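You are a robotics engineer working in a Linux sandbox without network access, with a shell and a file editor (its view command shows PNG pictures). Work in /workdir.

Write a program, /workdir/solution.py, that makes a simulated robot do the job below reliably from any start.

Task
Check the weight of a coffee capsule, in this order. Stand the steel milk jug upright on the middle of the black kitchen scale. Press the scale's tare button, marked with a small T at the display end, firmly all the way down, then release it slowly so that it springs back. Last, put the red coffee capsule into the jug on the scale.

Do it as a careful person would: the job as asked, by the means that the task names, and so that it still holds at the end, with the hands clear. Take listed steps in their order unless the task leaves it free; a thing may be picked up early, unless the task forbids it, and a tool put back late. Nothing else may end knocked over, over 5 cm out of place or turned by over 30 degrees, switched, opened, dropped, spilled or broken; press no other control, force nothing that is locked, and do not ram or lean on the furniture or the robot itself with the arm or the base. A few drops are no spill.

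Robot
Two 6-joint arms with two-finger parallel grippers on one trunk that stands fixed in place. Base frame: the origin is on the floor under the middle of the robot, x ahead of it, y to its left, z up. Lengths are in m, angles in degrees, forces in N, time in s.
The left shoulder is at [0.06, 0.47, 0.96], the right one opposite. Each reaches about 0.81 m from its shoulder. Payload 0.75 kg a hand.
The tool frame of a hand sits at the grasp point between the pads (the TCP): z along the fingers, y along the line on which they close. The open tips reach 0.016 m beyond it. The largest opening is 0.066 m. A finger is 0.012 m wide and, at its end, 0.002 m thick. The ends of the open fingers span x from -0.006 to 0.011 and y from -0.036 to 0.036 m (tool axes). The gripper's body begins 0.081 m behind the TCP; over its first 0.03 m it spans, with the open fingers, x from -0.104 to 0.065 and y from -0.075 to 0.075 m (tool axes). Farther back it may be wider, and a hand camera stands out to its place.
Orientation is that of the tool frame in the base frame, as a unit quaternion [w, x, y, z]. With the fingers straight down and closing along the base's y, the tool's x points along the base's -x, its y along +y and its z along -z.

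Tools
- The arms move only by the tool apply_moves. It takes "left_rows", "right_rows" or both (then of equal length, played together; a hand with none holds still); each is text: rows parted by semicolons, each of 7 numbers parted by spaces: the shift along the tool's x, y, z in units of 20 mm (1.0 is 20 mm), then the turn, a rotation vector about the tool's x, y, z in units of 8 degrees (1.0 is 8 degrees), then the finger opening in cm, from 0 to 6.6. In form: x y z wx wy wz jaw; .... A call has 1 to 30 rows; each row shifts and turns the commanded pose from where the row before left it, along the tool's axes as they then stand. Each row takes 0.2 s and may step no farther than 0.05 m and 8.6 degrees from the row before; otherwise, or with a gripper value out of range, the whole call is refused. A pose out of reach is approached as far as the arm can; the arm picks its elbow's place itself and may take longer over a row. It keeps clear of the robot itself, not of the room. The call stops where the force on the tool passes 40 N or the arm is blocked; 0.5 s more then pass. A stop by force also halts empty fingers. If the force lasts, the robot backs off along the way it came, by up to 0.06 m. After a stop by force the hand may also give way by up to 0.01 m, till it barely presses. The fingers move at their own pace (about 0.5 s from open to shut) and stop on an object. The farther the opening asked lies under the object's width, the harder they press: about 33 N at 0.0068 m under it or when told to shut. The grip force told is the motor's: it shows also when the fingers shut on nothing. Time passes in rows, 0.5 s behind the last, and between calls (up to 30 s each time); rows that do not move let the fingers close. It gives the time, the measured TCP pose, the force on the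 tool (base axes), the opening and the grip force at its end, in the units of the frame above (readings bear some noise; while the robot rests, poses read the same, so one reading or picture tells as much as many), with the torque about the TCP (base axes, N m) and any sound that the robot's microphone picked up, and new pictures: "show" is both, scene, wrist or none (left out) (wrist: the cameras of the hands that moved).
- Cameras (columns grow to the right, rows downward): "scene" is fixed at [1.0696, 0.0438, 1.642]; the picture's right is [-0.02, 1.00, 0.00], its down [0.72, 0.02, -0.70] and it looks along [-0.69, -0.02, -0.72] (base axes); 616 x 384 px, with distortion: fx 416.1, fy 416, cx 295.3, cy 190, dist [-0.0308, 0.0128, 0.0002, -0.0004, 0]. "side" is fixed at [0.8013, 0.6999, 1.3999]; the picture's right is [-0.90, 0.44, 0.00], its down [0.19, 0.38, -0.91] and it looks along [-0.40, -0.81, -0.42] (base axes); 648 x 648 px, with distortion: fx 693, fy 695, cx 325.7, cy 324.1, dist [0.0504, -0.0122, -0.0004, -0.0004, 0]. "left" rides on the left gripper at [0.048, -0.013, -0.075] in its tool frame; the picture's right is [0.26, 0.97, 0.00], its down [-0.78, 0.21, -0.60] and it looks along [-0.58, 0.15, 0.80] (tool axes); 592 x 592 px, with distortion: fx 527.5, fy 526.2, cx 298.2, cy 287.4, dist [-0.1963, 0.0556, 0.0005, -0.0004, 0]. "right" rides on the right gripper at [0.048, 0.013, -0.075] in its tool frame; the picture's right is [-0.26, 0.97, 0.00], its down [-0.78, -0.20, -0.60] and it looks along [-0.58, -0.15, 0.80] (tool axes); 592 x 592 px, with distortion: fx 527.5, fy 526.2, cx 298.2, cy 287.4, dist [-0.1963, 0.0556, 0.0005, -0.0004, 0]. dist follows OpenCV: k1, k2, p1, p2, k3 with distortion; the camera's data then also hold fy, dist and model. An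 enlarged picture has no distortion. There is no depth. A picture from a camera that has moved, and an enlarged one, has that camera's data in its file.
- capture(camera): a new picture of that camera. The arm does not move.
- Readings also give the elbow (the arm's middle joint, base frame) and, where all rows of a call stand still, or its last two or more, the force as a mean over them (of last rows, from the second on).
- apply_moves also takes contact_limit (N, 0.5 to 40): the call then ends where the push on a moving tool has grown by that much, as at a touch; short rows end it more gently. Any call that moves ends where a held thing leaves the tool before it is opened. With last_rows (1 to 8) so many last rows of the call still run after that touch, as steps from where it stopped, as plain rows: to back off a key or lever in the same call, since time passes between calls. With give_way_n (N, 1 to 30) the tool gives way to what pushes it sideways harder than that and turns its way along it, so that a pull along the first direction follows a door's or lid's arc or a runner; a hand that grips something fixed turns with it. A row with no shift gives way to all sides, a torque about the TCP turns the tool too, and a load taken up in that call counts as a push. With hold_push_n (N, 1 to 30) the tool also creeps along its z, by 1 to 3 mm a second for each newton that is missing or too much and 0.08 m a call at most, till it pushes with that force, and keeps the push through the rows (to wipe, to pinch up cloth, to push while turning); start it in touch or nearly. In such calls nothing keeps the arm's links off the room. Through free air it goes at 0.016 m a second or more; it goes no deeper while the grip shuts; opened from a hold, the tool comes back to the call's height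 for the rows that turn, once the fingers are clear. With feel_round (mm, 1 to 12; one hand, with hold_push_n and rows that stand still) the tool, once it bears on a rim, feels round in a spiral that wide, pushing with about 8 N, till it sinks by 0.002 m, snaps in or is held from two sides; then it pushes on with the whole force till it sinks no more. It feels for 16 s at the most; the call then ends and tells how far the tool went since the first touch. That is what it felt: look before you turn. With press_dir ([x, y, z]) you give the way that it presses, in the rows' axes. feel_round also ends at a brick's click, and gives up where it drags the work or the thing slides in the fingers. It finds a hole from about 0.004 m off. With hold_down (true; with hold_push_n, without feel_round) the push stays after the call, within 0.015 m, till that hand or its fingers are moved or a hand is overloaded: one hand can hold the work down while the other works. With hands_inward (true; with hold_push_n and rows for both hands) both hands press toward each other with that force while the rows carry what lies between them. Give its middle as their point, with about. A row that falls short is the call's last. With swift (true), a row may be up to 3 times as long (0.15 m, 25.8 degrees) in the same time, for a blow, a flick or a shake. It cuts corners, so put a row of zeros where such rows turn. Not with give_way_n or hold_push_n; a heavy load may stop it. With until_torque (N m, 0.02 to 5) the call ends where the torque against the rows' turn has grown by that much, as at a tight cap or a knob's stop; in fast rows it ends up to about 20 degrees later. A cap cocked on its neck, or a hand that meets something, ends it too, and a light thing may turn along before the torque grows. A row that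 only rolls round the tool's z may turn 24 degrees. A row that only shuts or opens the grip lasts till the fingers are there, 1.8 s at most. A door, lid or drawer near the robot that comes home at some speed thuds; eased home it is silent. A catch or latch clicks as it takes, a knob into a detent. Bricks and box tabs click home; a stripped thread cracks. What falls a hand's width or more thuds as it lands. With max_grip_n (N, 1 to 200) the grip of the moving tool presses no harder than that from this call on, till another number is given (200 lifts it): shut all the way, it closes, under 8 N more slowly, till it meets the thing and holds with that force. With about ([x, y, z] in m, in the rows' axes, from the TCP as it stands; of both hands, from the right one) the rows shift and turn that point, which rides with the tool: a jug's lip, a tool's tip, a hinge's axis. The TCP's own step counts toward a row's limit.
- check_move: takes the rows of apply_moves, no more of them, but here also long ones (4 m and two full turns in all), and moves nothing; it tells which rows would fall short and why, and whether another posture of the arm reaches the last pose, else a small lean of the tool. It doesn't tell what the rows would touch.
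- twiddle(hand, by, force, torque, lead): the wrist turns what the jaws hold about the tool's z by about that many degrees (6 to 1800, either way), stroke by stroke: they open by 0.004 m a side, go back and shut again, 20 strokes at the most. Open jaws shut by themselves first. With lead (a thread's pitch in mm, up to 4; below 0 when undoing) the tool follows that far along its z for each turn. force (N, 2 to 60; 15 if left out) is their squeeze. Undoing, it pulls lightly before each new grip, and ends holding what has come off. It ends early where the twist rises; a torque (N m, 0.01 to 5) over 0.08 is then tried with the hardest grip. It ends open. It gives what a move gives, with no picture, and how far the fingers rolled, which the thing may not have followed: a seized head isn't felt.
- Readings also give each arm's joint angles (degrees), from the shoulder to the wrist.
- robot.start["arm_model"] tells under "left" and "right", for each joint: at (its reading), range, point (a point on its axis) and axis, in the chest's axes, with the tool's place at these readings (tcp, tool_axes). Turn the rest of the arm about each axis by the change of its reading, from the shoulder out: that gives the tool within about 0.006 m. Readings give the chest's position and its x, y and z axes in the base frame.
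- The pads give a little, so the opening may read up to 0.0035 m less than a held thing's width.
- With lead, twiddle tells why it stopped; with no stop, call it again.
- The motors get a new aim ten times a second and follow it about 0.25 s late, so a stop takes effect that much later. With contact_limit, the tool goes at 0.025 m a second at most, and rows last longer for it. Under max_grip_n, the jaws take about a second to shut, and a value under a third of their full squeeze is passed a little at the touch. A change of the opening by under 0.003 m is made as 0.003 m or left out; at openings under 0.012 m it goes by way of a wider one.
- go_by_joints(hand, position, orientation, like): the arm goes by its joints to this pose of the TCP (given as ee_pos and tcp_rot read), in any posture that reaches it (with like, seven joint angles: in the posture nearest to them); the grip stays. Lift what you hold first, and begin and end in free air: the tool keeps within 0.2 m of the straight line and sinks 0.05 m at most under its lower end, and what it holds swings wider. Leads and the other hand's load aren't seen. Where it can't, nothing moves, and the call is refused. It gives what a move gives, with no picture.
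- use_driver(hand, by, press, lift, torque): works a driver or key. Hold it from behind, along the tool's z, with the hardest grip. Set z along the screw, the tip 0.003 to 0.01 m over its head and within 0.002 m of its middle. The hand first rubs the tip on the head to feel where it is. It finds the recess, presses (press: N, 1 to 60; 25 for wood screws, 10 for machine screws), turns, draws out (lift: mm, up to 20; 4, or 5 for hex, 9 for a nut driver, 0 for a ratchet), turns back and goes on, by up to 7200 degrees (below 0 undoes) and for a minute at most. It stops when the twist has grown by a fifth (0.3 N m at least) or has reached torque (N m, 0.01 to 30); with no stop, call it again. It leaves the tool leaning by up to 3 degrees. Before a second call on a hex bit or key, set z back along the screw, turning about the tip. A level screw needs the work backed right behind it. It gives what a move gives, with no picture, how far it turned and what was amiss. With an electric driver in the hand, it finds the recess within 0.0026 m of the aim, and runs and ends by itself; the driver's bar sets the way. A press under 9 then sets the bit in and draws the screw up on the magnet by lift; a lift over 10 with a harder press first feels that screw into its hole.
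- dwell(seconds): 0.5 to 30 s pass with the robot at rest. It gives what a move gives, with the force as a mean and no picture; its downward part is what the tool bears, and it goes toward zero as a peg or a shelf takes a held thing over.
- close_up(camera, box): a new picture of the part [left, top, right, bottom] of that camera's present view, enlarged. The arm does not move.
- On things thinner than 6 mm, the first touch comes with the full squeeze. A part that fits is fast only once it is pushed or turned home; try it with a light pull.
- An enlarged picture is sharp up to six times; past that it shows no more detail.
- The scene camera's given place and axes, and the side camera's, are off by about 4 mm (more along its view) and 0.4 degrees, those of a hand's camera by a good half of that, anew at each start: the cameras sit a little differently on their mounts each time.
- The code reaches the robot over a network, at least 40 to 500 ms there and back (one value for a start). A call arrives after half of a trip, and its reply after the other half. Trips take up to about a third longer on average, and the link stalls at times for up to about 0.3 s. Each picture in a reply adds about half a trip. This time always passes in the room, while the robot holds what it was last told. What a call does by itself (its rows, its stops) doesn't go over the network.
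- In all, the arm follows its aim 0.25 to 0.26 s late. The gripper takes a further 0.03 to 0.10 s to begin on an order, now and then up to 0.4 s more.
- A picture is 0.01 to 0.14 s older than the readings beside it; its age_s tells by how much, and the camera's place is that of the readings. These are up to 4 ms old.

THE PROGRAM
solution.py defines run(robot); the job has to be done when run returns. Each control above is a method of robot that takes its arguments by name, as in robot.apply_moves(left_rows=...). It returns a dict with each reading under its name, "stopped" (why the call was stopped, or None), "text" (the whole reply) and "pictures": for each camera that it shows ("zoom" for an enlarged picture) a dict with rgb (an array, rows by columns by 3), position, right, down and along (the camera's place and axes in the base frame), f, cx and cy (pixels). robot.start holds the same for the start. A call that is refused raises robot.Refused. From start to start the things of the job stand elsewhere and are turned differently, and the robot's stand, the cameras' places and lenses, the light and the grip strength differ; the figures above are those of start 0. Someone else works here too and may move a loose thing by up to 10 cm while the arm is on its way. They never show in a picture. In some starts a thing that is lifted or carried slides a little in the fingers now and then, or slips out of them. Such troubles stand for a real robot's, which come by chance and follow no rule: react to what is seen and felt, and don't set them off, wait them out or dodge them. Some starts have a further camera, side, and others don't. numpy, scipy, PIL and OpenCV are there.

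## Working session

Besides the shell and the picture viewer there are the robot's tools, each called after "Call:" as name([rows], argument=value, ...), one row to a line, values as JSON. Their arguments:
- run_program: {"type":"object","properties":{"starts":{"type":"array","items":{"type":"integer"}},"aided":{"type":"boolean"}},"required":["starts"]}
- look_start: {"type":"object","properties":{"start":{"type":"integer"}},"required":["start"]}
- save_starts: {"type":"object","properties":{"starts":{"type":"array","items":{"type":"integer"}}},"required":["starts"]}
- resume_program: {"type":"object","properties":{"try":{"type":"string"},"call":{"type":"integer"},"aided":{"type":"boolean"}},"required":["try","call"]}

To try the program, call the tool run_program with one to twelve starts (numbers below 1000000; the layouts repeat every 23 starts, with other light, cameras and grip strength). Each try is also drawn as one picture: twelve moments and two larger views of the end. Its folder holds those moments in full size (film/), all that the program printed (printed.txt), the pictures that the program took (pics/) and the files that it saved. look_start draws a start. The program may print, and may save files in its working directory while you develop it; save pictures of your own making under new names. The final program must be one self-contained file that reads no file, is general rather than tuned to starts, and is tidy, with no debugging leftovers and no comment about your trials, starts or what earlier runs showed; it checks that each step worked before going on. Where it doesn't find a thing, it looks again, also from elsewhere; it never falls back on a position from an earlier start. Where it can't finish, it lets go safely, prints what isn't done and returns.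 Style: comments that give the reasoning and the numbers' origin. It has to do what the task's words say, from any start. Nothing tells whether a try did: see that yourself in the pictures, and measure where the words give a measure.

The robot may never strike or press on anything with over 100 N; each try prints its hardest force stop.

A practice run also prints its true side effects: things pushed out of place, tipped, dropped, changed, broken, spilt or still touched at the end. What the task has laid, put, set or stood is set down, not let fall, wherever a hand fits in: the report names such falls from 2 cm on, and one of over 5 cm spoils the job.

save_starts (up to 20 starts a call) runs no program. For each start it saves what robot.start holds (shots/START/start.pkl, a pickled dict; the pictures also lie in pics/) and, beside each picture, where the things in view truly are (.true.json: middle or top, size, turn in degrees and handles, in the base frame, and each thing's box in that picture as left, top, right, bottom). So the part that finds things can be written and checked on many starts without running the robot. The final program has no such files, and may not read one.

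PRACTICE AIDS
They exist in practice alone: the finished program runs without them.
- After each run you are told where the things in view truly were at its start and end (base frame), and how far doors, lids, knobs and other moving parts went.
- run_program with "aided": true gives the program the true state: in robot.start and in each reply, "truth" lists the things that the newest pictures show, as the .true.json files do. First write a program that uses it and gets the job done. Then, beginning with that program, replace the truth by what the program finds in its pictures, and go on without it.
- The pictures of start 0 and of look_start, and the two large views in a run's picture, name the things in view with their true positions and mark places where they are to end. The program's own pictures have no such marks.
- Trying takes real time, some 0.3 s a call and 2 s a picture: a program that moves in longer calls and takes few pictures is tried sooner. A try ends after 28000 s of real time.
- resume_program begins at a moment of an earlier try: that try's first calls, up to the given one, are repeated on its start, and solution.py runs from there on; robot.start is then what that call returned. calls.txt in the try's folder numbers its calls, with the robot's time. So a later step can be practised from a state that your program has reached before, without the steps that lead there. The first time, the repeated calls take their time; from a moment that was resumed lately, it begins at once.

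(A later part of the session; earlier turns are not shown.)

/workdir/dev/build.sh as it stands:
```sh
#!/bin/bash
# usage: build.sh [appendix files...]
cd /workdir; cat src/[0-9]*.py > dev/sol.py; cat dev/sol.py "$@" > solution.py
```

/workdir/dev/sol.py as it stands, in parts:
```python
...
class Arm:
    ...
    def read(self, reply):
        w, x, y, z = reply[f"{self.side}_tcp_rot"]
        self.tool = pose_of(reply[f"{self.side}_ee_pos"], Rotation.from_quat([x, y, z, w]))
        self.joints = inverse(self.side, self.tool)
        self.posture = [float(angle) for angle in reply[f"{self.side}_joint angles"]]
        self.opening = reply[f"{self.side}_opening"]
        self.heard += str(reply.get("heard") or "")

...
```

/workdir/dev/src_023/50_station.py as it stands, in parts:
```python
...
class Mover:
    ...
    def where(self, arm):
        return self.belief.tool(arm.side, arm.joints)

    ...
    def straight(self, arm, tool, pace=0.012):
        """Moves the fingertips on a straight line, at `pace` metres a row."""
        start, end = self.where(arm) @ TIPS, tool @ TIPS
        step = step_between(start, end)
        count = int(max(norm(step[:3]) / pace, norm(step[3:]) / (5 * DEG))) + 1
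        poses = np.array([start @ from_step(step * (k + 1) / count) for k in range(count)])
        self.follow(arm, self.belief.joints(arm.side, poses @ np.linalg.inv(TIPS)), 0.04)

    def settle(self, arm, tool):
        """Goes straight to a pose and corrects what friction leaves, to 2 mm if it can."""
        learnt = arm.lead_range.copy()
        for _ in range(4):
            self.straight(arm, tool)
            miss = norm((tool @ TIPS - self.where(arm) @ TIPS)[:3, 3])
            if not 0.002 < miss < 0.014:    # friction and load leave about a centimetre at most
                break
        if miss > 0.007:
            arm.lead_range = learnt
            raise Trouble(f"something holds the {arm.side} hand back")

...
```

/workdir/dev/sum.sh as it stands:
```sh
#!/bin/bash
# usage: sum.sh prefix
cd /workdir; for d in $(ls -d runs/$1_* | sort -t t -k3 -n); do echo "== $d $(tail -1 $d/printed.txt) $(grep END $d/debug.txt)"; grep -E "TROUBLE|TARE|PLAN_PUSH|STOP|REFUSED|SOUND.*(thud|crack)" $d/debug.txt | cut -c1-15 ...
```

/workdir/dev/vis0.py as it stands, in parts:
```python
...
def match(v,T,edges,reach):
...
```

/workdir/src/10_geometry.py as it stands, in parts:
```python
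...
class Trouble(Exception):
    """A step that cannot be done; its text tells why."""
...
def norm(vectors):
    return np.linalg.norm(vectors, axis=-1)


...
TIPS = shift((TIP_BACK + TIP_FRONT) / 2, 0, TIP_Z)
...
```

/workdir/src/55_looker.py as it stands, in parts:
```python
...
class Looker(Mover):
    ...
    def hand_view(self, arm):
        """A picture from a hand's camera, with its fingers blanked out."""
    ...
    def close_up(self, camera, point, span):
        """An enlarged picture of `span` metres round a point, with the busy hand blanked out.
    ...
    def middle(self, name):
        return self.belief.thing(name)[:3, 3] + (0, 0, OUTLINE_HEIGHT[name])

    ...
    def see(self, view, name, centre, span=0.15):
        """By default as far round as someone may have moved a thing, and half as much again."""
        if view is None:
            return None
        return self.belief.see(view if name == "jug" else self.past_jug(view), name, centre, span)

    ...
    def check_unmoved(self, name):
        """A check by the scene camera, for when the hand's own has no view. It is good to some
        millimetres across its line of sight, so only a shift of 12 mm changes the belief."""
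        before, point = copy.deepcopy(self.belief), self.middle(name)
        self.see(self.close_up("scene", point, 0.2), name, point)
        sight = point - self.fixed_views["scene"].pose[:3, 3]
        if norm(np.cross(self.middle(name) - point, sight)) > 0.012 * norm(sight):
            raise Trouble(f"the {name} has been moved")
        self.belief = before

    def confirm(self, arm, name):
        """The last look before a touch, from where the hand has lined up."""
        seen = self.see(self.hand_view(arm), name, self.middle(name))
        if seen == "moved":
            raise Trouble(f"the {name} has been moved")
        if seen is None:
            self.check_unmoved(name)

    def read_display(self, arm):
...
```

Call:
run_program(starts=[112,113,114,115,116,117,118,119,120,121,122,123], aided=true)

```text
start 112: the program ran to its end; ended at 116 s after 75 calls; force stops 0; side effects: none; picture: runs/025_start112/film.png
truly, at the start (base frame, m): milk pitcher middle [0.348, 0.144, 0.945], turned 79.0 degrees; kitchen scale pan top [0.572, 0.23, 0.918], turned -90.0 degrees; kitchen scale tare button middle [0.468, 0.175, 0.919], slid to -0.0 (shut 0.0, open 0.002); coffee capsule middle [0.469, 0.058, 0.913], turned -158.0 degrees; kitchen scale middle [0.554, 0.23, 0.909], turned -90.0 degrees
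truly, at the end (base frame, m): milk pitcher middle [0.577, 0.245, 0.963], turned 87.0 degrees; kitchen scale tare button middle [0.468, 0.175, 0.919], slid to -0.0 (shut 0.0, open 0.002); coffee capsule middle [0.565, 0.239, 0.935], turned -109.0 degrees; kitchen scale middle [0.554, 0.23, 0.909], turned -90.0 degrees
truly, parts that move: kitchen scale tare button slides from 0 (shut) to 2 (open) mm: -0 at the start, -0 to 2 on the way, -0 at the end
Done.

start 113: the program ran to its end; ended at 174 s after 109 calls; force stops 0; side effects: none; picture: runs/025_start113/film.png
truly, at the start (base frame, m): milk pitcher middle [0.432, -0.093, 0.945], turned -68.0 degrees; kitchen scale pan top [0.628, 0.093, 0.918], turned -90.0 degrees; kitchen scale tare button middle [0.524, 0.038, 0.919], slid to -0.0 (shut 0.0, open 0.002); coffee capsule middle [0.626, -0.074, 0.913], turned -148.0 degrees
truly, at the end (base frame, m): milk pitcher middle [0.638, 0.08, 0.963], turned -62.0 degrees; kitchen scale pan top [0.628, 0.093, 0.918], turned -90.0 degrees; kitchen scale tare button middle [0.524, 0.038, 0.919], slid to -0.0 (shut 0.0, open 0.002); coffee capsule middle [0.63, 0.098, 0.935], turned -167.0 degrees; teaspoon middle [0.62, -0.48, 0.907], turned -6.0 degrees
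truly, parts that move: kitchen scale tare button slides from 0 (shut) to 2 (open) mm: -0 at the start, -0 to 2 on the way, -0 at the end
Trouble: the jug has been moved.
Done.

start 114: the program ran to its end; ended at 238 s after 148 calls; force stops 0; side effects: none; picture: runs/025_start114/film.png
truly, at the start (base frame, m): milk pitcher middle [0.35, -0.113, 0.945], turned 97.0 degrees; kitchen scale pan top [0.506, 0.08, 0.918], turned -90.0 degrees; kitchen scale tare button middle [0.402, 0.025, 0.919], slid to -0.0 (shut 0.0, open 0.002); coffee capsule middle [0.507, -0.102, 0.913], turned -67.0 degrees; saucer middle [0.498, -0.22, 0.91], turned -90.0 degrees; kitchen scale middle [0.488, 0.08, 0.909], turned -90.0 degrees
truly, at the end (base frame, m): milk pitcher middle [0.509, 0.088, 0.963], turned 104.0 degrees; kitchen scale pan top [0.506, 0.08, 0.918], turned -90.0 degrees; kitchen scale tare button middle [0.402, 0.025, 0.919], slid to -0.0 (shut 0.0, open 0.002); coffee capsule middle [0.528, 0.061, 0.936], turned -141.0 degrees; saucer middle [0.498, -0.22, 0.91], turned -90.0 degrees; teaspoon middle [0.62, -0.38, 0.907], turned -6.0 degrees
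truly, parts that move: kitchen scale tare button slides from 0 (shut) to 2 (open) mm: -0 at the start, -0 to 2 on the way, -0 at the end
Trouble: the left arm stopped in row 8 (left hand): the held thing left the tool; the commanded pose is now the measured one.
Trouble: the jug has been moved.
Trouble: the left arm stopped in row 11 (left hand): the held thing left the tool; the commanded pose is now the measured one.
Done.

start 115: the program ran to its end; ended at 139 s after 79 calls; force stops 0; side effects: none; picture: runs/025_start115/film.png
truly, at the start (base frame, m): milk pitcher middle [0.426, -0.132, 0.945], turned -67.0 degrees; kitchen scale pan top [0.673, 0.18, 0.918], turned -90.0 degrees; kitchen scale tare button middle [0.569, 0.125, 0.919], slid to -0.0 (shut 0.0, open 0.002); coffee capsule middle [0.556, -0.076, 0.913], turned 92.0 degrees
truly, at the end (base frame, m): milk pitcher middle [0.685, 0.167, 0.963], turned -50.0 degrees; kitchen scale pan top [0.673, 0.18, 0.918], turned -90.0 degrees; kitchen scale tare button middle [0.569, 0.125, 0.919], slid to -0.0 (shut 0.0, open 0.002); coffee capsule middle [0.677, 0.178, 0.935], turned 107.0 degrees
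truly, parts that move: kitchen scale tare button slides from 0 (shut) to 2 (open) mm: -0 at the start, -0 to 2 on the way, -0 at the end
Done.

start 116: the program ran to its end; ended at 149 s after 79 calls; force stops 0; side effects: none; picture: runs/025_start116/film.png
truly, at the start (base frame, m): milk pitcher middle [0.313, -0.128, 0.945], turned -135.0 degrees; kitchen scale pan top [0.628, 0.078, 0.918], turned -90.0 degrees; kitchen scale tare button middle [0.524, 0.023, 0.919], slid to -0.0 (shut 0.0, open 0.002); coffee capsule middle [0.541, -0.082, 0.913], turned -24.0 degrees; kitchen scale middle [0.61, 0.078, 0.909], turned -90.0 degrees
truly, at the end (base frame, m): milk pitcher middle [0.636, 0.056, 0.963], turned -80.0 degrees; kitchen scale pan top [0.628, 0.078, 0.918], turned -90.0 degrees; kitchen scale tare button middle [0.524, 0.023, 0.919], slid to -0.0 (shut 0.0, open 0.002); coffee capsule middle [0.635, 0.074, 0.935], turned -17.0 degrees; teaspoon middle [0.62, -0.48, 0.907], turned -6.0 degrees
truly, parts that move: kitchen scale tare button slides from 0 (shut) to 2 (open) mm: -0 at the start, -0 to 2 on the way, -0 at the end
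Done.

start 117: the program ran to its end; ended at 292 s after 180 calls; force stops 2, the hardest at 40 N; side effects: none; picture: runs/025_start117/film.png
truly, at the start (base frame, m): milk pitcher middle [0.452, -0.164, 0.945], turned -52.0 degrees; kitchen scale pan top [0.616, 0.03, 0.918], turned -90.0 degrees; kitchen scale tare button middle [0.512, -0.025, 0.919], slid to -0.0 (shut 0.0, open 0.002); coffee capsule middle [0.666, -0.11, 0.913], turned -135.0 degrees; saucer middle [0.608, -0.27, 0.91], turned -90.0 degrees
truly, at the end (base frame, m): milk pitcher middle [0.623, 0.003, 0.963], turned -77.0 degrees; kitchen scale pan top [0.616, 0.03, 0.918], turned -90.0 degrees; kitchen scale tare button middle [0.512, -0.025, 0.919], slid to -0.0 (shut 0.0, open 0.002); coffee capsule middle [0.63, 0.012, 0.935], turned -53.0 degrees
truly, parts that move: kitchen scale tare button slides from 0 (shut) to 2 (open) mm: -0 at the start, -0 to 2 on the way, -0 at the end
Trouble: the jug has been moved.
Trouble: the right arm stopped in row 6 (right hand): the held thing left the tool; the commanded pose is now the measured one.
Trouble: the left arm stopped in row 7 (left hand): the held thing left the tool; the commanded pose is now the measured one.
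Done.

start 118: the program ran to its end; ended at 148 s after 95 calls; force stops 0; side effects: none; picture: runs/025_start118/film.png
truly, at the start (base frame, m): milk pitcher middle [0.365, -0.148, 0.945], turned -30.0 degrees; kitchen scale pan top [0.551, 0.08, 0.918], turned -90.0 degrees; kitchen scale tare button middle [0.447, 0.025, 0.919], slid to -0.0 (shut 0.0, open 0.002); coffee capsule middle [0.541, -0.098, 0.913], turned -130.0 degrees; saucer middle [0.543, -0.22, 0.91], turned -90.0 degrees; kitchen scale middle [0.533, 0.08, 0.909], turned -90.0 degrees
truly, at the end (base frame, m): milk pitcher middle [0.572, 0.07, 0.963], turned -27.0 degrees; kitchen scale tare button middle [0.447, 0.025, 0.919], slid to -0.0 (shut 0.0, open 0.002); coffee capsule middle [0.555, 0.091, 0.935], turned 78.0 degrees; saucer middle [0.543, -0.22, 0.91], turned -90.0 degrees; teaspoon middle [0.62, -0.38, 0.907], turned -6.0 degrees
truly, parts that move: kitchen scale tare button slides from 0 (shut) to 2 (open) mm: -0 at the start, -0 to 2 on the way, -0 at the end
Done.

start 119: the program ran to its end; ended at 144 s after 95 calls; force stops 0; side effects: none; picture: runs/025_start119/film.png
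truly, at the start (base frame, m): milk pitcher middle [0.398, 0.062, 0.945], turned 137.0 degrees; kitchen scale pan top [0.594, 0.23, 0.918], turned -90.0 degrees; kitchen scale tare button middle [0.49, 0.175, 0.919], slid to -0.0 (shut 0.0, open 0.002); coffee capsule middle [0.503, 0.085, 0.913], turned -62.0 degrees; kitchen scale middle [0.576, 0.23, 0.909], turned -90.0 degrees
truly, at the end (base frame, m): milk pitcher middle [0.585, 0.241, 0.963], turned 134.0 degrees; kitchen scale pan top [0.594, 0.23, 0.918], turned -90.0 degrees; kitchen scale tare button middle [0.49, 0.175, 0.919], slid to -0.0 (shut 0.0, open 0.002); coffee capsule middle [0.602, 0.225, 0.936], turned -163.0 degrees; kitchen scale middle [0.576, 0.23, 0.909], turned -90.0 degrees
truly, parts that move: kitchen scale tare button slides from 0 (shut) to 2 (open) mm: -0 at the start, -0 to 2 on the way, -0 at the end
Trouble: the left arm stopped in row 7 (left hand): the held thing left the tool; the commanded pose is now the measured one.
Done.

start 120: the program ran to its end; ended at 152 s after 96 calls; force stops 0; side effects: none; picture: runs/025_start120/film.png
truly, at the start (base frame, m): milk pitcher middle [0.386, -0.026, 0.945], turned -163.0 degrees; kitchen scale pan top [0.628, 0.197, 0.918], turned -90.0 degrees; kitchen scale tare button middle [0.524, 0.142, 0.919], slid to -0.0 (shut 0.0, open 0.002); coffee capsule middle [0.445, 0.106, 0.913], turned 42.0 degrees
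truly, at the end (base frame, m): milk pitcher middle [0.621, 0.211, 0.963], turned 131.0 degrees; kitchen scale pan top [0.628, 0.197, 0.918], turned -90.0 degrees; kitchen scale tare button middle [0.524, 0.142, 0.919], slid to -0.0 (shut 0.0, open 0.002); coffee capsule middle [0.644, 0.204, 0.936], turned 77.0 degrees
truly, parts that move: kitchen scale tare button slides from 0 (shut) to 2 (open) mm: -0 at the start, -0 to 2 on the way, -0 at the end
Trouble: the fingers missed the jug.
Done.

start 121: the program ran to its end; ended at 108 s after 73 calls; force stops 0; side effects: none; picture: runs/025_start121/film.png
truly, at the start (base frame, m): milk pitcher middle [0.355, 0.006, 0.945], turned -36.0 degrees; kitchen scale pan top [0.537, 0.28, 0.918], turned -90.0 degrees; kitchen scale tare button middle [0.433, 0.225, 0.919], slid to -0.0 (shut 0.0, open 0.002); coffee capsule middle [0.531, 0.138, 0.913], turned -20.0 degrees; kitchen scale middle [0.519, 0.28, 0.909], turned -90.0 degrees
truly, at the end (base frame, m): milk pitcher middle [0.553, 0.266, 0.963], turned -30.0 degrees; kitchen scale pan top [0.537, 0.28, 0.918], turned -90.0 degrees; kitchen scale tare button middle [0.433, 0.225, 0.919], slid to -0.0 (shut 0.0, open 0.002); coffee capsule middle [0.527, 0.274, 0.936], turned -136.0 degrees; kitchen scale middle [0.519, 0.28, 0.909], turned -90.0 degrees
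truly, parts that move: kitchen scale tare button slides from 0 (shut) to 2 (open) mm: -0 at the start, -0 to 2 on the way, -0 at the end
Done.

start 122: the program ran to its end; ended at 114 s after 74 calls; force stops 0; side effects: none; picture: runs/025_start122/film.png
truly, at the start (base frame, m): milk pitcher middle [0.362, -0.122, 0.945], turned 136.0 degrees; kitchen scale pan top [0.628, 0.117, 0.918], turned -90.0 degrees; kitchen scale tare button middle [0.524, 0.062, 0.919], slid to -0.0 (shut 0.0, open 0.002); coffee capsule middle [0.45, 0.063, 0.913], turned 159.0 degrees; kitchen scale middle [0.61, 0.117, 0.909], turned -90.0 degrees
truly, at the end (base frame, m): milk pitcher middle [0.618, 0.126, 0.963], turned 151.0 degrees; kitchen scale pan top [0.628, 0.117, 0.918], turned -90.0 degrees; kitchen scale tare button middle [0.524, 0.062, 0.919], slid to -0.0 (shut 0.0, open 0.002); coffee capsule middle [0.621, 0.116, 0.936], turned -141.0 degrees; teaspoon middle [0.62, -0.38, 0.907], turned -6.0 degrees
truly, parts that move: kitchen scale tare button slides from 0 (shut) to 2 (open) mm: -0 at the start, -0 to 2 on the way, -0 at the end
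Done.

start 123: the program ran to its end; ended at 138 s after 94 calls; force stops 0; side effects: none; picture: runs/025_start123/film.png
truly, at the start (base frame, m): milk pitcher middle [0.427, -0.088, 0.945], turned 69.0 degrees; kitchen scale pan top [0.685, 0.18, 0.918], turned -90.0 degrees; kitchen scale tare button middle [0.581, 0.125, 0.919], slid to -0.0 (shut 0.0, open 0.002); coffee capsule middle [0.656, 0.035, 0.913], turned -68.0 degrees
truly, at the end (base frame, m): milk pitcher middle [0.678, 0.195, 0.963], turned 104.0 degrees; kitchen scale pan top [0.685, 0.18, 0.918], turned -90.0 degrees; kitchen scale tare button middle [0.581, 0.125, 0.919], slid to -0.0 (shut 0.0, open 0.002); coffee capsule middle [0.681, 0.177, 0.935], turned -56.0 degrees
truly, parts that move: kitchen scale tare button slides from 0 (shut) to 2 (open) mm: -0 at the start, -0 to 2 on the way, -0 at the end
Trouble: something holds the left hand back.
Done.
```

```bash
cd /workdir && dev/sum.sh 025; for s in 114 120 123; do echo "=== $s"; grep -n -B9 -A9 -E "TROUBLE (the jug has|the fingers|something)" runs/025_start$s/debug.txt | cut -c1-190; done
```

```text
== runs/025_start112 Done. END clock 115.7 calls 76
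TARE off [ 3.5 -1.3] true [ 4.1 -2.5]
== runs/025_start113 Done. END clock 173.2 calls 110
TROUBLE the jug has been moved
TARE off [0.9 1. ] true [1.8 2.5]
== runs/025_start114 Done. END clock 237.4 calls 149
  STOP 21 stopped in row 8 (left hand): the held thing left the tool; the commanded pose is now the measured one
  STOP 22 stopped (left hand): the held thing left the tool; the commanded pose is now the measured one
TROUBLE the left arm stopped in row 8 (left hand): the held thing left the tool; the commanded pose is now the measured one
TROUBLE the jug has been moved
  STOP 51 stopped in row 11 (left hand): the held thing left the tool; the commanded pose is now the measured one
TROUBLE the left arm stopped in row 11 (left hand): the held thing left the tool; the commanded pose is now the measured one
TARE off [ 5.6 -7.8] true [ 7.2 -9. ]
== runs/025_start115 Done. END clock 137.9 calls 80
TARE off [ 0.5 -0.8] true [0.8 0.4]
== runs/025_start116 Done. END clock 147.4 calls 80
TARE off [ 4.9 -6. ] true [ 5.  -4.8]
== runs/025_start117 Done. END clock 291.1 calls 181
TROUBLE the jug has been moved
PLAN_PUSH #41 False off [  7.4 -14.8] alpha -9
  STOP 54 stopped in row 8 (left hand): the force on the tool passed its limit at 40 N (the readings are from after the stop); the commanded pose is n
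  STOP 56 stopped in row 3 (left hand): the force on the tool passed its limit at 40 N (the readings are from after the stop); the commanded pose is n
TARE off [ 2.  -7.6] true [ 3.1 -9.9]
  STOP 101 stopped in row 6 (right hand): the held thing left the tool; the commanded pose is now the measured one
TROUBLE the right arm stopped in row 6 (right hand): the held thing left the tool; the commanded pose is now the measured one
  STOP 142 stopped in row 7 (left hand): the held thing left the tool; the commanded pose is now the measured one
TROUBLE the left arm stopped in row 7 (left hand): the held thing left the tool; the commanded pose is now the measured one
== runs/025_start118 Done. END clock 146.9 calls 96
TARE off [ 5.3 -2.7] true [ 5.4 -2.1]
== runs/025_start119 Done. END clock 143.3 calls 96
  STOP 21 stopped in row 7 (left hand): the held thing left the tool; the commanded pose is now the measured one
TROUBLE the left arm stopped in row 7 (left hand): the held thing left the tool; the commanded pose is now the measured one
TARE off [2.6 0.1] true [ 3.2 -1.6]
== runs/025_start120 Done. END clock 151.7 calls 97
TROUBLE the fingers missed the jug
TARE off [2.9 0.6] true [4.5 0.8]
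== runs/025_start121 Done. END clock 107.3 calls 74
TARE off [ 0.9 -4.9] true [ 0.8 -5.3]
== runs/025_start122 Done. END clock 113.5 calls 75
TARE off [4.7 0.6] true [5.3 0.5]
== runs/025_start123 Done. END clock 138.0 calls 95
TARE off [-4.  -1.2] true [-2.8 -2. ]
TROUBLE something holds the left hand back
=== 114
23-PLAN #28 jug c2.3 left lean40 bend36 roll10 gap 49 -> [508.9  79.5 916.6] yaw 90
24-  #29 t46 left to [ 362.  160. 1112.] miss [-0.8  0.5  5.8] bend 45 open 0.0 F [-13.4, 13.4, -11.9]
25- #31 SEE left scale there 0.79/0.9 0.79/0.9 0.36/0.9 ..10 max 0.83/0.9  chg [ 0.6  0.2 -0. ] err [ 3.5 -0.3  0.2] table 899.1
26-  #32 t50 left to [ 243.  -90. 1049.] miss [ 0.  -1.2 10.9] bend 42 open 65.9 F [-2.9, 9.0, -0.9]
27- #33 SEE left jug there 0.80/1.0  chg [ 0.2  0.8 -0.4] err [ 3.2  1.4 -0.1] table 899.6
28-PLAN #33 jug c1.8 left lean40 bend36 roll11 gap 49 -> [510.   80.5 917.6] yaw 90
29-  #34 t52 left to [ 245. -148. 1009.] miss [-4.  -2.   3.9] bend 44 open 65.9 F [-0.2, -2.5, 5.8]
30- #35 SEE left jug None 0.00/0.0 0.17/0.6 0.47/0.4 ..6 max 0.47/0.4  chg [0. 0. 0.] err [-35.5 -36.6   0.9] table 899.6
31- #36 SEE scene jug moved 0.14/0.8 0.79/1.0 0.26/1.0 ..53 max 0.79/1.0 jug_o z0 tilt0 chg [53.3 50.5 -4.5] err [ 3.8  0.9 -3.6] table 899.6
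32:TROUBLE the jug has been moved
33-  #37 t57 left to [ 239. -145. 1057.] miss [ 0.3 -0.6 -2.3] bend 44 open 65.9 F [3.7, -7.4, -4.0]
34-  #38 t62 left to [ 296.  469. 1149.] miss [-0.6  2.3 -3.4] bend 78 open 65.9 F [11.8, 0.3, 8.7]
35-PLAN #40 jug c1.1 left lean35 bend41 roll25 gap 49 -> [510.   80.5 917.6] yaw 90
36-  #41 t67 left to [ 363.  160. 1112.] miss [-0.   1.   0.2] bend 45 open 65.9 F [-13.7, 13.7, -11.1]
37- #42 SEE left scale there 0.79/0.9 0.79/0.9 0.48/1.0 ..9 max 0.79/0.9  chg [0.2 0.1 0. ] err [4.2 0.6 0.2] table 899.8
38-  #43 t70 left to [ 291.  -49. 1057.] miss [ 0.4 -1.5  2. ] bend 40 open 65.9 F [-9.5, 20.4, -9.3]
39- #44 SEE left jug there 0.68/1.0  chg [-0.4  0.   0.4] err [ 3.6  1.  -3.1] table 899.7
40-PLAN #44 jug c0.7 left lean35 bend41 roll24 gap 49 -> [510.   80.7 917.7] yaw 90
41-  #45 t72 left to [ 299.  -98. 1011.] miss [-4.5 -2.5  6.5] bend 45 open 65.9 F [1.4, -4.5, 7.3]
=== 120
8-  #13 t19 left to [ 352.   32. 1071.] miss [-3.8  1.2 -2.5] bend 39 open 66.0 F [-3.0, 5.2, 1.0]
9- #14 SEE left jug there 0.88/1.0  chg [6.4 0.3 0.1] err [5.3 1.6 0.5] table 898.8
10-PLAN #14 jug c1.2 left lean35 bend47 roll-79 gap 49 -> [634.  199.9 916.8] yaw 165
11-  #15 t23 left to [ 380.   19. 1011.] miss [-0.6 -0.4 -1. ] bend 43 open 66.0 F [1.4, -0.6, 6.0]
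12- #16 SEE left jug None 0.00/0.0 0.16/0.6 0.08/1.0 ..53 max 0.43/0.4  chg [0. 0. 0.] err [ 73.2 -54.1   1.5] table 898.8
13- #17 SEE scene jug None 0.00/0.0 0.38/1.0 0.23/1.0 ..53 max 0.39/0.8  chg [0. 0. 0.] err [ 73.2 -54.1   1.5] table 898.8
14-  #19 t30 left to [408.  24. 970.] miss [0.4 0.5 2.3] bend 47 open 36.1 F [1.0, -5.2, 8.4]
15-  #20 t31 left to [408.  24. 970.] miss [-0.1  0.6  0.1] bend 47 open 36.1 F [-10.8, 24.0, -6.3]
16-  #23 t35 left to [ 380.   19. 1011.] miss [-0.9 -0.5 -2. ] bend 43 open 36.1 F [0.3, 2.7, -8.8]
17:TROUBLE the fingers missed the jug
18-  #24 t36 left to [ 376.   24. 1056.] miss [-0.9 -1.5  0. ] bend 42 open 36.1 F [-0.9, 1.7, -9.3]
19-  #25 t41 left to [ 295.  466. 1151.] miss [-0.  -0.1  4.6] bend 77 open 36.1 F [11.8, -1.1, 10.3]
20-PLAN #27 jug c1.6 left lean35 bend47 roll-79 gap 49 -> [634.  199.9 916.8] yaw 165
21-  #28 t44 left to [ 455.  251. 1102.] miss [ 1.8  1.4 -2.3] bend 48 open 36.1 F [-16.4, 9.7, -11.1]
22- #30 SEE left scale there 0.89/0.9  chg [ 0.6 -0.4  0. ] err [6.6 2.5 0. ] table 899.2
23-  #31 t48 left to [ 356.   35. 1072.] miss [-0.2  0.1  0.3] bend 36 open 66.0 F [-14.7, 19.6, -11.5]
24- #32 SEE left jug None 0.00/0.0 0.18/1.0 0.13/1.0 ..6 max 0.18/1.0  chg [0. 0. 0.] err [ 73.2 -54.1   1.5] table 899.2
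25-  #33 t51 left to [ 299.   91. 1162.] miss [ 1.8  0.5 -2.2] bend 38 open 66.0 F [9.0, -12.8, 7.7]
26- #34 SEE left jug moved 0.00/0.0 0.92/0.7 0.23/1.0 ..6 max 0.92/0.7 jug_o z0 tilt0 chg [-66.9  56.6  -1.4] err [6.4 2.5 0.1] table 898.6
=== 123
45-  #53 t86 left to [601.  75. 949.] miss [ 1.1 -2.1  3.8] bend 33 open 66.0 F [-22.0, 17.1, -5.1]
46- #54 SEE left capsule there 0.73/1.0  chg [-0.6  0.3 -0. ] err [6.2 0.6 3.6] table 898.1
47-PLAN #54 capsule c5.3 left lean50 bend25 roll-3 gap 3 -> jug
48-  #55 t88 left to [636.  65. 940.] miss [ 4.   4.4 -4.4] bend 44 open 66.0 F [25.5, -16.3, -0.9]
49- #56 SEE left capsule there 0.68/1.0  chg [-0.4  0.2 -0.2] err [5.9 0.7 3.4] table 898.4
50-  #58 t91 left to [666.  42. 909.] miss [-1.4  2.1  1.1] bend 26 open 45.9 F [-26.8, 18.3, -1.2]
51-  #59 t92 left to [666.  42. 909.] miss [ 0.  -0.3  2.4] bend 25 open 45.9 F [-23.6, 16.2, 0.1]
52-  #60 t93 left to [666.  42. 909.] miss [ 1.2 -1.  -2.1] bend 25 open 45.9 F [-14.3, 9.0, 0.8]
53-  #61 t94 left to [666.  42. 909.] miss [ 0.1  2.9 -6.6] bend 26 open 45.9 F [9.3, -7.4, -5.9]
54:TROUBLE something holds the left hand back
55-  #62 t96 left to [ 661.   49. 1070.] miss [ 0.4  2.7 -7.7] bend 27 open 45.9 F [2.8, -0.7, -7.8]
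56-  #63 t100 left to [ 292.  462. 1152.] miss [-0.7 -1.8  2. ] bend 77 open 45.9 F [10.8, -2.2, 8.2]
57-PLAN #65 capsule c6.3 left lean50 bend26 roll-2 gap 1 -> jug
58-  #66 t104 left to [ 593.  213. 1060.] miss [-0.5  2.6 -2.2] bend 49 open 45.9 F [-18.0, 8.4, -7.0]
59- #68 SEE left jug there 0.77/1.0  chg [ 0.1  0.1 -0.1] err [ 5.8  1.7 -1.7] table 898.4
60-  #69 t108 left to [599.  76. 949.] miss [2.4 0.7 1.1] bend 35 open 66.0 F [-23.3, 16.8, -5.6]
61- #70 SEE left capsule there 0.69/1.0  chg [ 0.1 -0.1  0.2] err [6.  0.6 3.6] table 898.2
62-PLAN #70 capsule c5.2 left lean50 bend26 roll-2 gap 3 -> jug
63-  #71 t110 left to [635.  66. 941.] miss [ 2.3  5.4 -9.4] bend 45 open 66.0 F [25.3, -16.5, -1.7]
```

```bash
cd /workdir && cat > dev/conf.py <<'E'
import re,glob,sys,numpy as np,collections
C=collections.Counter()
seqs=[]
for d in sorted(sum([glob.glob(f'/workdir/runs/{p}_*') for p in sys.argv[1:]],[])):
    try: L=open(d+'/debug.txt').read().split('\n')
    except: continue
    for i,l in enumerate(L):
        m=re.match(r' #\d+ SEE scene (\w+) (\w+)',l)
        p=re.match(r' #\d+ SEE (left|right) (\w+) None',L[i-1])
        if m and p and p.group(2)==m.group(1):
            C['confirm',m.group(1),m.group(2)]+=1
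            if m.group(2)=='None': print(d[-12:],L[i-1][:150],'\n            ',l[:150])
        elif m and i>8 and re.match(r'  #\d+ t',L[i-1]):
            C['check',m.group(1),m.group(2)]+=1
            if m.group(2)=='None': print('CHECK',d[-12:],l[:150])
    last=None
    for l in L:
        m=re.match(r'  #\d+ t\d+ \w+ to \[(.*?)\] miss \[(.*?)\] bend (\d+)',l)
        if m:
            v=np.linalg.norm(np.array(m.group(2).split(),float))
            if m.group(1)==last: seqs[-1].append(round(float(v),1))
            else: seqs.append([int(m.group(3)),round(float(v),1)])
            last=m.group(1)
print(sorted(C.items()))
print(collections.Counter(len(s)-1 for s in seqs))
print([s for s in seqs if len(s)>3])
E
python3 dev/conf.py 021 022 023 024 025
```

```text
CHECK /021_start46  #128 SEE scene jug None 0.00/0.0 0.34/0.8 0.20/0.7 ..53 max 0.44/0.7  chg [0. 0. 0.] err [ 4.3 -1.4  1.3] table 899.9
CHECK /021_start53  #63 SEE scene jug None 0.00/0.0 0.23/1.0 0.30/0.9 ..53 max 0.35/0.7  chg [0. 0. 0.] err [-2.9 -5.4  0. ] table 896.6
CHECK /022_start63  #89 SEE scene scale None 1.00/0.2 0.37/0.5 0.32/0.3 ..10 max 1.00/0.2  chg [0. 0. 0.] err [ 2.  -5.8 -0.5] table 900.0
CHECK 024_start106  #25 SEE scene scale None 0.94/0.2 0.97/0.2 0.00/0.0 ..5 max 0.97/0.2  chg [0. 0. 0.] err [-0.1 -1.   0. ] table 895.5
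CHECK 025_start115  #66 SEE scene jug None 0.00/0.0 0.25/1.0 0.24/1.0 ..53 max 0.40/1.0  chg [0. 0. 0.] err [ 2.5 -2.3  0.8] table 895.5
025_start120  #16 SEE left jug None 0.00/0.0 0.16/0.6 0.08/1.0 ..53 max 0.43/0.4  chg [0. 0. 0.] err [ 73.2 -54.1   1.5] table 898.8 
              #17 SEE scene jug None 0.00/0.0 0.38/1.0 0.23/1.0 ..53 max 0.39/0.8  chg [0. 0. 0.] err [ 73.2 -54.1   1.5] table 898.8
[(('check', 'capsule', 'moved'), 9), (('check', 'jug', 'None'), 3), (('check', 'jug', 'moved'), 16), (('check', 'jug', 'there'), 53), (('check', 'scale', 'None'), 2), (('check', 'scale', 'there'), 63), (('confirm', 'jug', 'None'), 1), (('confirm', 'jug', 'moved'), 10), (('confirm', 'scale', 'there'), 38)]
Counter({1: 2724, 2: 93, 4: 45, 3: 25})
[[41, 2.1, 2.1, 3.6, 1.8], [86, 2.1, 3.4, 3.1, 1.2], [28, 4.1, 4.4, 4.0, 5.3], [47, 2.4, 3.1, 3.0, 2.5], [44, 5.8, 2.8, 2.3, 3.1], [35, 3.8, 2.7, 3.5, 3.3], [65, 3.2, 2.4, 1.0], [47, 2.5, 2.3, 2.6, 0.5], [47, 2.6, 2.1, 2.2, 2.8], [45, 4.8, 6.7, 9.4, 8.6], [43, 2.8, 3.2, 3.3, 2.3], [45, 7.1, 7.1, 6.7, 3.5], [50, 2.4, 4.0, 3.1, 2.1], [47, 3.2, 4.0, 1.5], [40, 2.6, 2.4, 3.1, 2.6], [48, 3.2, 2.2, 3.0, 1.5], [44, 6.7, 5.7, 2.7, 1.0], [49, 4.6, 3.7, 1.4], [39, 3.2, 2.6, 6.4, 1.0], [45, 7.6, 2.5, 1.9], [40, 2.3, 2.7, 2.1, 2.5], [51, 2.2, 2.2, 2.6, 3.2], [47, 4.4, 8.1, 3.9, 3.2], [50, 3.3, 2.3, 3.2, 1.6], [51, 2.3, 2.1, 3.0, 1.7], [84, 4.8, 3.9, 1.5], [41, 2.1, 2.4, 3.1, 2.0], [38, 2.5, 2.4, 1.3], [43, 3.6, 2.5, 3.3, 1.9], [47, 2.2, 2.5, 3.3, 3.2], [43, 2.2, 2.6, 0.3], [44, 3.6, 4.4, 2.5, 1.3], [39, 4.4, 6.6, 6.1, 3.2], [42, 4.4, 4.1, 0.9], [29, 3.6, 2.7, 0.9], [41, 4.5, 3.4, 3.2, 1.5], [46, 4.2, 2.3, 2.0], [39, 3.5, 2.2, 4.9, 5.3], [46, 2.4, 3.9, 0.9], [41, 4.7, 5.0, 5.2, 4.7], [42, 2.9, 2.5, 1.7], [70, 3.1, 3.9, 1.2], [41, 4.9, 2.6, 2.0, 2.7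], [51, 3.4, 2.6, 3.0, 0.9], [45, 2.3, 3.2, 1.3], [48, 5.0, 4.9, 4.5, 1.4], [78, 6.6, 3.1, 2.3, 4.1], [50, 3.6, 3.8, 3.6, 3.1], [32, 2.1, 6.5, 2.8, 2.8], [51, 2.3, 2.6, 1.2], [45, 2.3, 2.9, 0.5], [44, 2.9, 7.3, 1.8], [45, 2.4, 3.9, 0.9], [48, 4.0, 3.5, 2.6, 1.9], [36, 6.5, 2.3, 5.4, 4.4], [51, 2.3, 2.6, 0.9], [43, 5.1, 2.3, 2.7, 2.6], [44, 5.3, 3.8, 3.1, 2.8], [42, 4.7, 4.7, 3.6, 2.0], [53, 3.5, 2.1, 2.1, 0.5], [36, 3.0, 2.9, 0.5], [26, 3.4, 4.3, 2.6, 2.9], [21, 27.2, 17.9, 6.5], [48, 2.9, 4.2, 2.9, 1.1], [42, 7.2, 2.3, 3.9, 2.6], [40, 2.8, 3.2, 0.8], [45, 2.8, 2.7, 0.6], [48, 4.7, 2.1, 1.2], [26, 2.8, 2.4, 2.6, 7.2], [25, 3.5, 3.7, 0.8]]
```

```bash
cd /workdir && python3 - <<'E'
def sub(path, old, new):
    s = open(path).read()
    assert s.count(old) == 1, (path, old, s.count(old))
    open(path, 'w').write(s.replace(old, new))
sub('src/50_station.py', '''        """Goes straight to a pose and corrects what friction leaves, to 2 mm if it can."""
        learnt = arm.lead_range.copy()
        for _ in range(4):
            self.straight(arm, tool)
            miss = norm((tool @ TIPS - self.where(arm) @ TIPS)[:3, 3])
            if not 0.002 < miss < 0.014:    # friction and load leave about a centimetre at most
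                break
''', '''        """Goes straight to a pose and corrects what friction leaves. A correction may itself
        overshoot by some millimetres, so each further one needs a larger miss to be worth it."""
        learnt = arm.lead_range.copy()
        for enough in 0.002, 0.003, 0.004, 0.005:
            self.straight(arm, tool)
            miss = norm((tool @ TIPS - self.where(arm) @ TIPS)[:3, 3])
            if not enough < miss < 0.014:   # friction and load leave about a centimetre at most
                break
''')
sub('src/55_looker.py', '''        millimetres across its line of sight, so only a shift of 12 mm changes the belief."""
        before, point = copy.deepcopy(self.belief), self.middle(name)
        self.see(self.close_up("scene", point, 0.2), name, point)
''', '''        millimetres across its line of sight, so only a shift of 12 mm changes the belief.
        Tells whether the thing showed; the arm may hide it."""
        before, point = copy.deepcopy(self.belief), self.middle(name)
        seen = self.see(self.close_up("scene", point, 0.2), name, point)
''')
sub('src/55_looker.py', '''        self.belief = before

''', '''        self.belief = before
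        return seen is not None

''')
sub('src/55_looker.py', '''        """The last look before a touch, from where the hand has lined up."""
        seen = self.see(self.hand_view(arm), name, self.middle(name))
        if seen == "moved":
            raise Trouble(f"the {name} has been moved")
        if seen is None:
            self.check_unmoved(name)
''', '''        """The last look before a touch, from where the hand has lined up. The scale is too
        large to show from there, but any other thing that no camera finds has gone."""
        seen = self.see(self.hand_view(arm), name, self.middle(name))
        if seen == "moved":
            raise Trouble(f"the {name} has been moved")
        if seen is None and not self.check_unmoved(name) and name != "scale":
            del self.belief.found[name]
            raise Trouble(f"the {name} is no longer in front of the hand")
''')
E
dev/build.sh dev/dbg.py; grep -n -A22 "PLAN_PUSH" runs/025_start117/debug.txt | cut -c1-170; grep -n -B12 "PLAN_PUSH" runs/025_start117/debug.txt | cut -c1-170
```

```text
37:PLAN_PUSH #41 False off [  7.4 -14.8] alpha -9
38-  #42 t72 left to [ 296.  461. 1151.] miss [-2.3 -1.4  1.3] bend 78 open 66.0 F [11.6, -0.6, 9.5]
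39-PLAN #44 jug c8.5 left lean50 bend21 roll22 gap 68 -> [620.6  33.1 918.1] yaw -75
40-  #45 t75 left to [ 431.  132. 1079.] miss [0.2 4.1 0.9] bend 54 open 66.0 F [-14.3, 11.7, -9.0]
41- #46 SEE left scale there 0.87/0.8  chg [ 0.2 -0.  -0. ] err [4.8 3.1 0. ] table 899.9
42-  #47 t77 left to [ 541.   71. 1055.] miss [0.2 1.9 0.9] bend 46 open 66.0 F [-18.2, 13.7, -8.2]
43- #48 SEE left jug there 0.74/1.0  chg [ 0.7 -0.4 -0.2] err [3.8 5.3 0.5] table 899.6
44-PLAN #48 jug c8.4 left lean50 bend21 roll22 gap 68 -> [620.7  33.1 917.6] yaw -75
45-  #49 t79 left to [ 582.   20. 1030.] miss [-0.6 -1.1 -0.6] bend 39 open 66.0 F [-22.2, 15.3, -6.1]
46- #50 SEE left jug there 0.74/0.9  chg [-0.7  0.1  0.1] err [3.1 5.4 0.6] table 899.8
47-  #52 t82 left to [605.  -9. 998.] miss [0.1 0.9 0.1] bend 22 open 35.9 F [-28.0, 21.6, -7.5]
48-GRASP #53 jug opening 6.4
49-  STOP 54 stopped in row 8 (left hand): the force on the tool passed its limit at 40 N (the readings are from after the stop); the commanded pose is now the measured o
50-  #55 t86 left to [ 601.   -6. 1053.] miss [  0.6  -0.3 -27.2] bend 21 open 5.1 F [-9.8, 7.0, -6.9]
51-  STOP 56 stopped in row 3 (left hand): the force on the tool passed its limit at 40 N (the readings are from after the stop); the commanded pose is now the measured o
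52-  #57 t89 left to [ 601.   -6. 1053.] miss [  0.4  -1.3 -17.8] bend 22 open 5.1 F [4.5, -4.0, -1.7]
53-  #58 t90 left to [ 601.   -6. 1053.] miss [ 0.6  0.2 -6.5] bend 21 open 5.1 F [-1.5, 1.7, -10.2]
54-  #59 t92 left to [ 595.    9. 1036.] miss [ 1.4 -1.8 -5.5] bend 31 open 4.8 F [30.0, -20.6, 5.3]
55-  #60 t93 left to [ 599.   11. 1014.] miss [-0.2  1.  -5.4] bend 33 open 4.8 F [5.3, -3.1, 6.4]
56-  #61 t94 left to [600.  10. 994.] miss [ 1.4 -0.7 11.2] bend 32 open 4.8 F [-27.0, 18.0, -3.5]
57- #62 SEE scene scale there 0.94/0.6  chg [-0.1 -0.1  0. ] err [4.3 3.2 0.1] table 900.0
58-  #64 t99 left to [ 579.   40. 1038.] miss [ 1.2 -0.9  5.2] bend 45 open 35.9 F [24.8, -17.4, 5.1]
59-  #65 t100 left to [ 578.   41. 1066.] miss [0.7 1.7 1.3] bend 45 open 35.9 F [15.5, -9.5, 0.5]
25-GRASP #28 jug opening 6.6
26-  #29 t47 left to [ 384. -101. 1027.] miss [ 0.1 -0.3 -7.3] bend 54 open 6.6 F [6.9, -17.9, -2.7]
27-  #30 t52 left to [ 596.    6. 1034.] miss [ 2.   1.9 -2.8] bend 33 open 4.0 F [-23.6, 16.2, -8.5]
28-  #31 t53 left to [ 600.    8. 1012.] miss [ 1.  -0.8 -4.2] bend 33 open 4.0 F [-12.8, 8.9, -2.5]
29-  #32 t54 left to [601.   8. 992.] miss [ 0.6 -0.9 13.8] bend 33 open 4.0 F [-23.8, 16.4, 0.8]
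30- #33 SEE scene scale there 0.96/0.6  chg [-0.2 -0.1  0. ] err [4.3 1.3 0.1] table 900.4
31-  #35 t59 left to [ 577.   35. 1038.] miss [ 0.3 -0.4  1.4] bend 47 open 35.9 F [23.8, -17.7, 5.5]
32-  #36 t60 left to [ 575.   37. 1063.] miss [ 0.8  0.  -1.1] bend 47 open 35.9 F [21.5, -16.2, 6.3]
33-  #37 t62 left to [ 535.   81. 1064.] miss [2.5 1.8 3.7] bend 39 open 35.9 F [-0.9, 3.1, -10.0]
34- #39 SEE left jug there 0.09/1.0 0.72/1.0 0.21/1.0 ..53 max 0.72/1.0  chg [  6.8 -12.4 -12.1] err [2.5 6.  0.8] table 900.4
35-  #40 t67 left to [ 431.  132. 1080.] miss [-0.6 -2.3  2.2] bend 53 open 66.0 F [16.7, -14.2, 7.7]
36- #41 SEE left scale there 0.83/0.8 0.82/0.8 0.45/0.6 ..9 max 0.83/0.8  chg [ 0.4 -0.1 -0. ] err [4.6 3.1 0. ] table 900.1
37:PLAN_PUSH #41 False off [  7.4 -14.8] alpha -9
```

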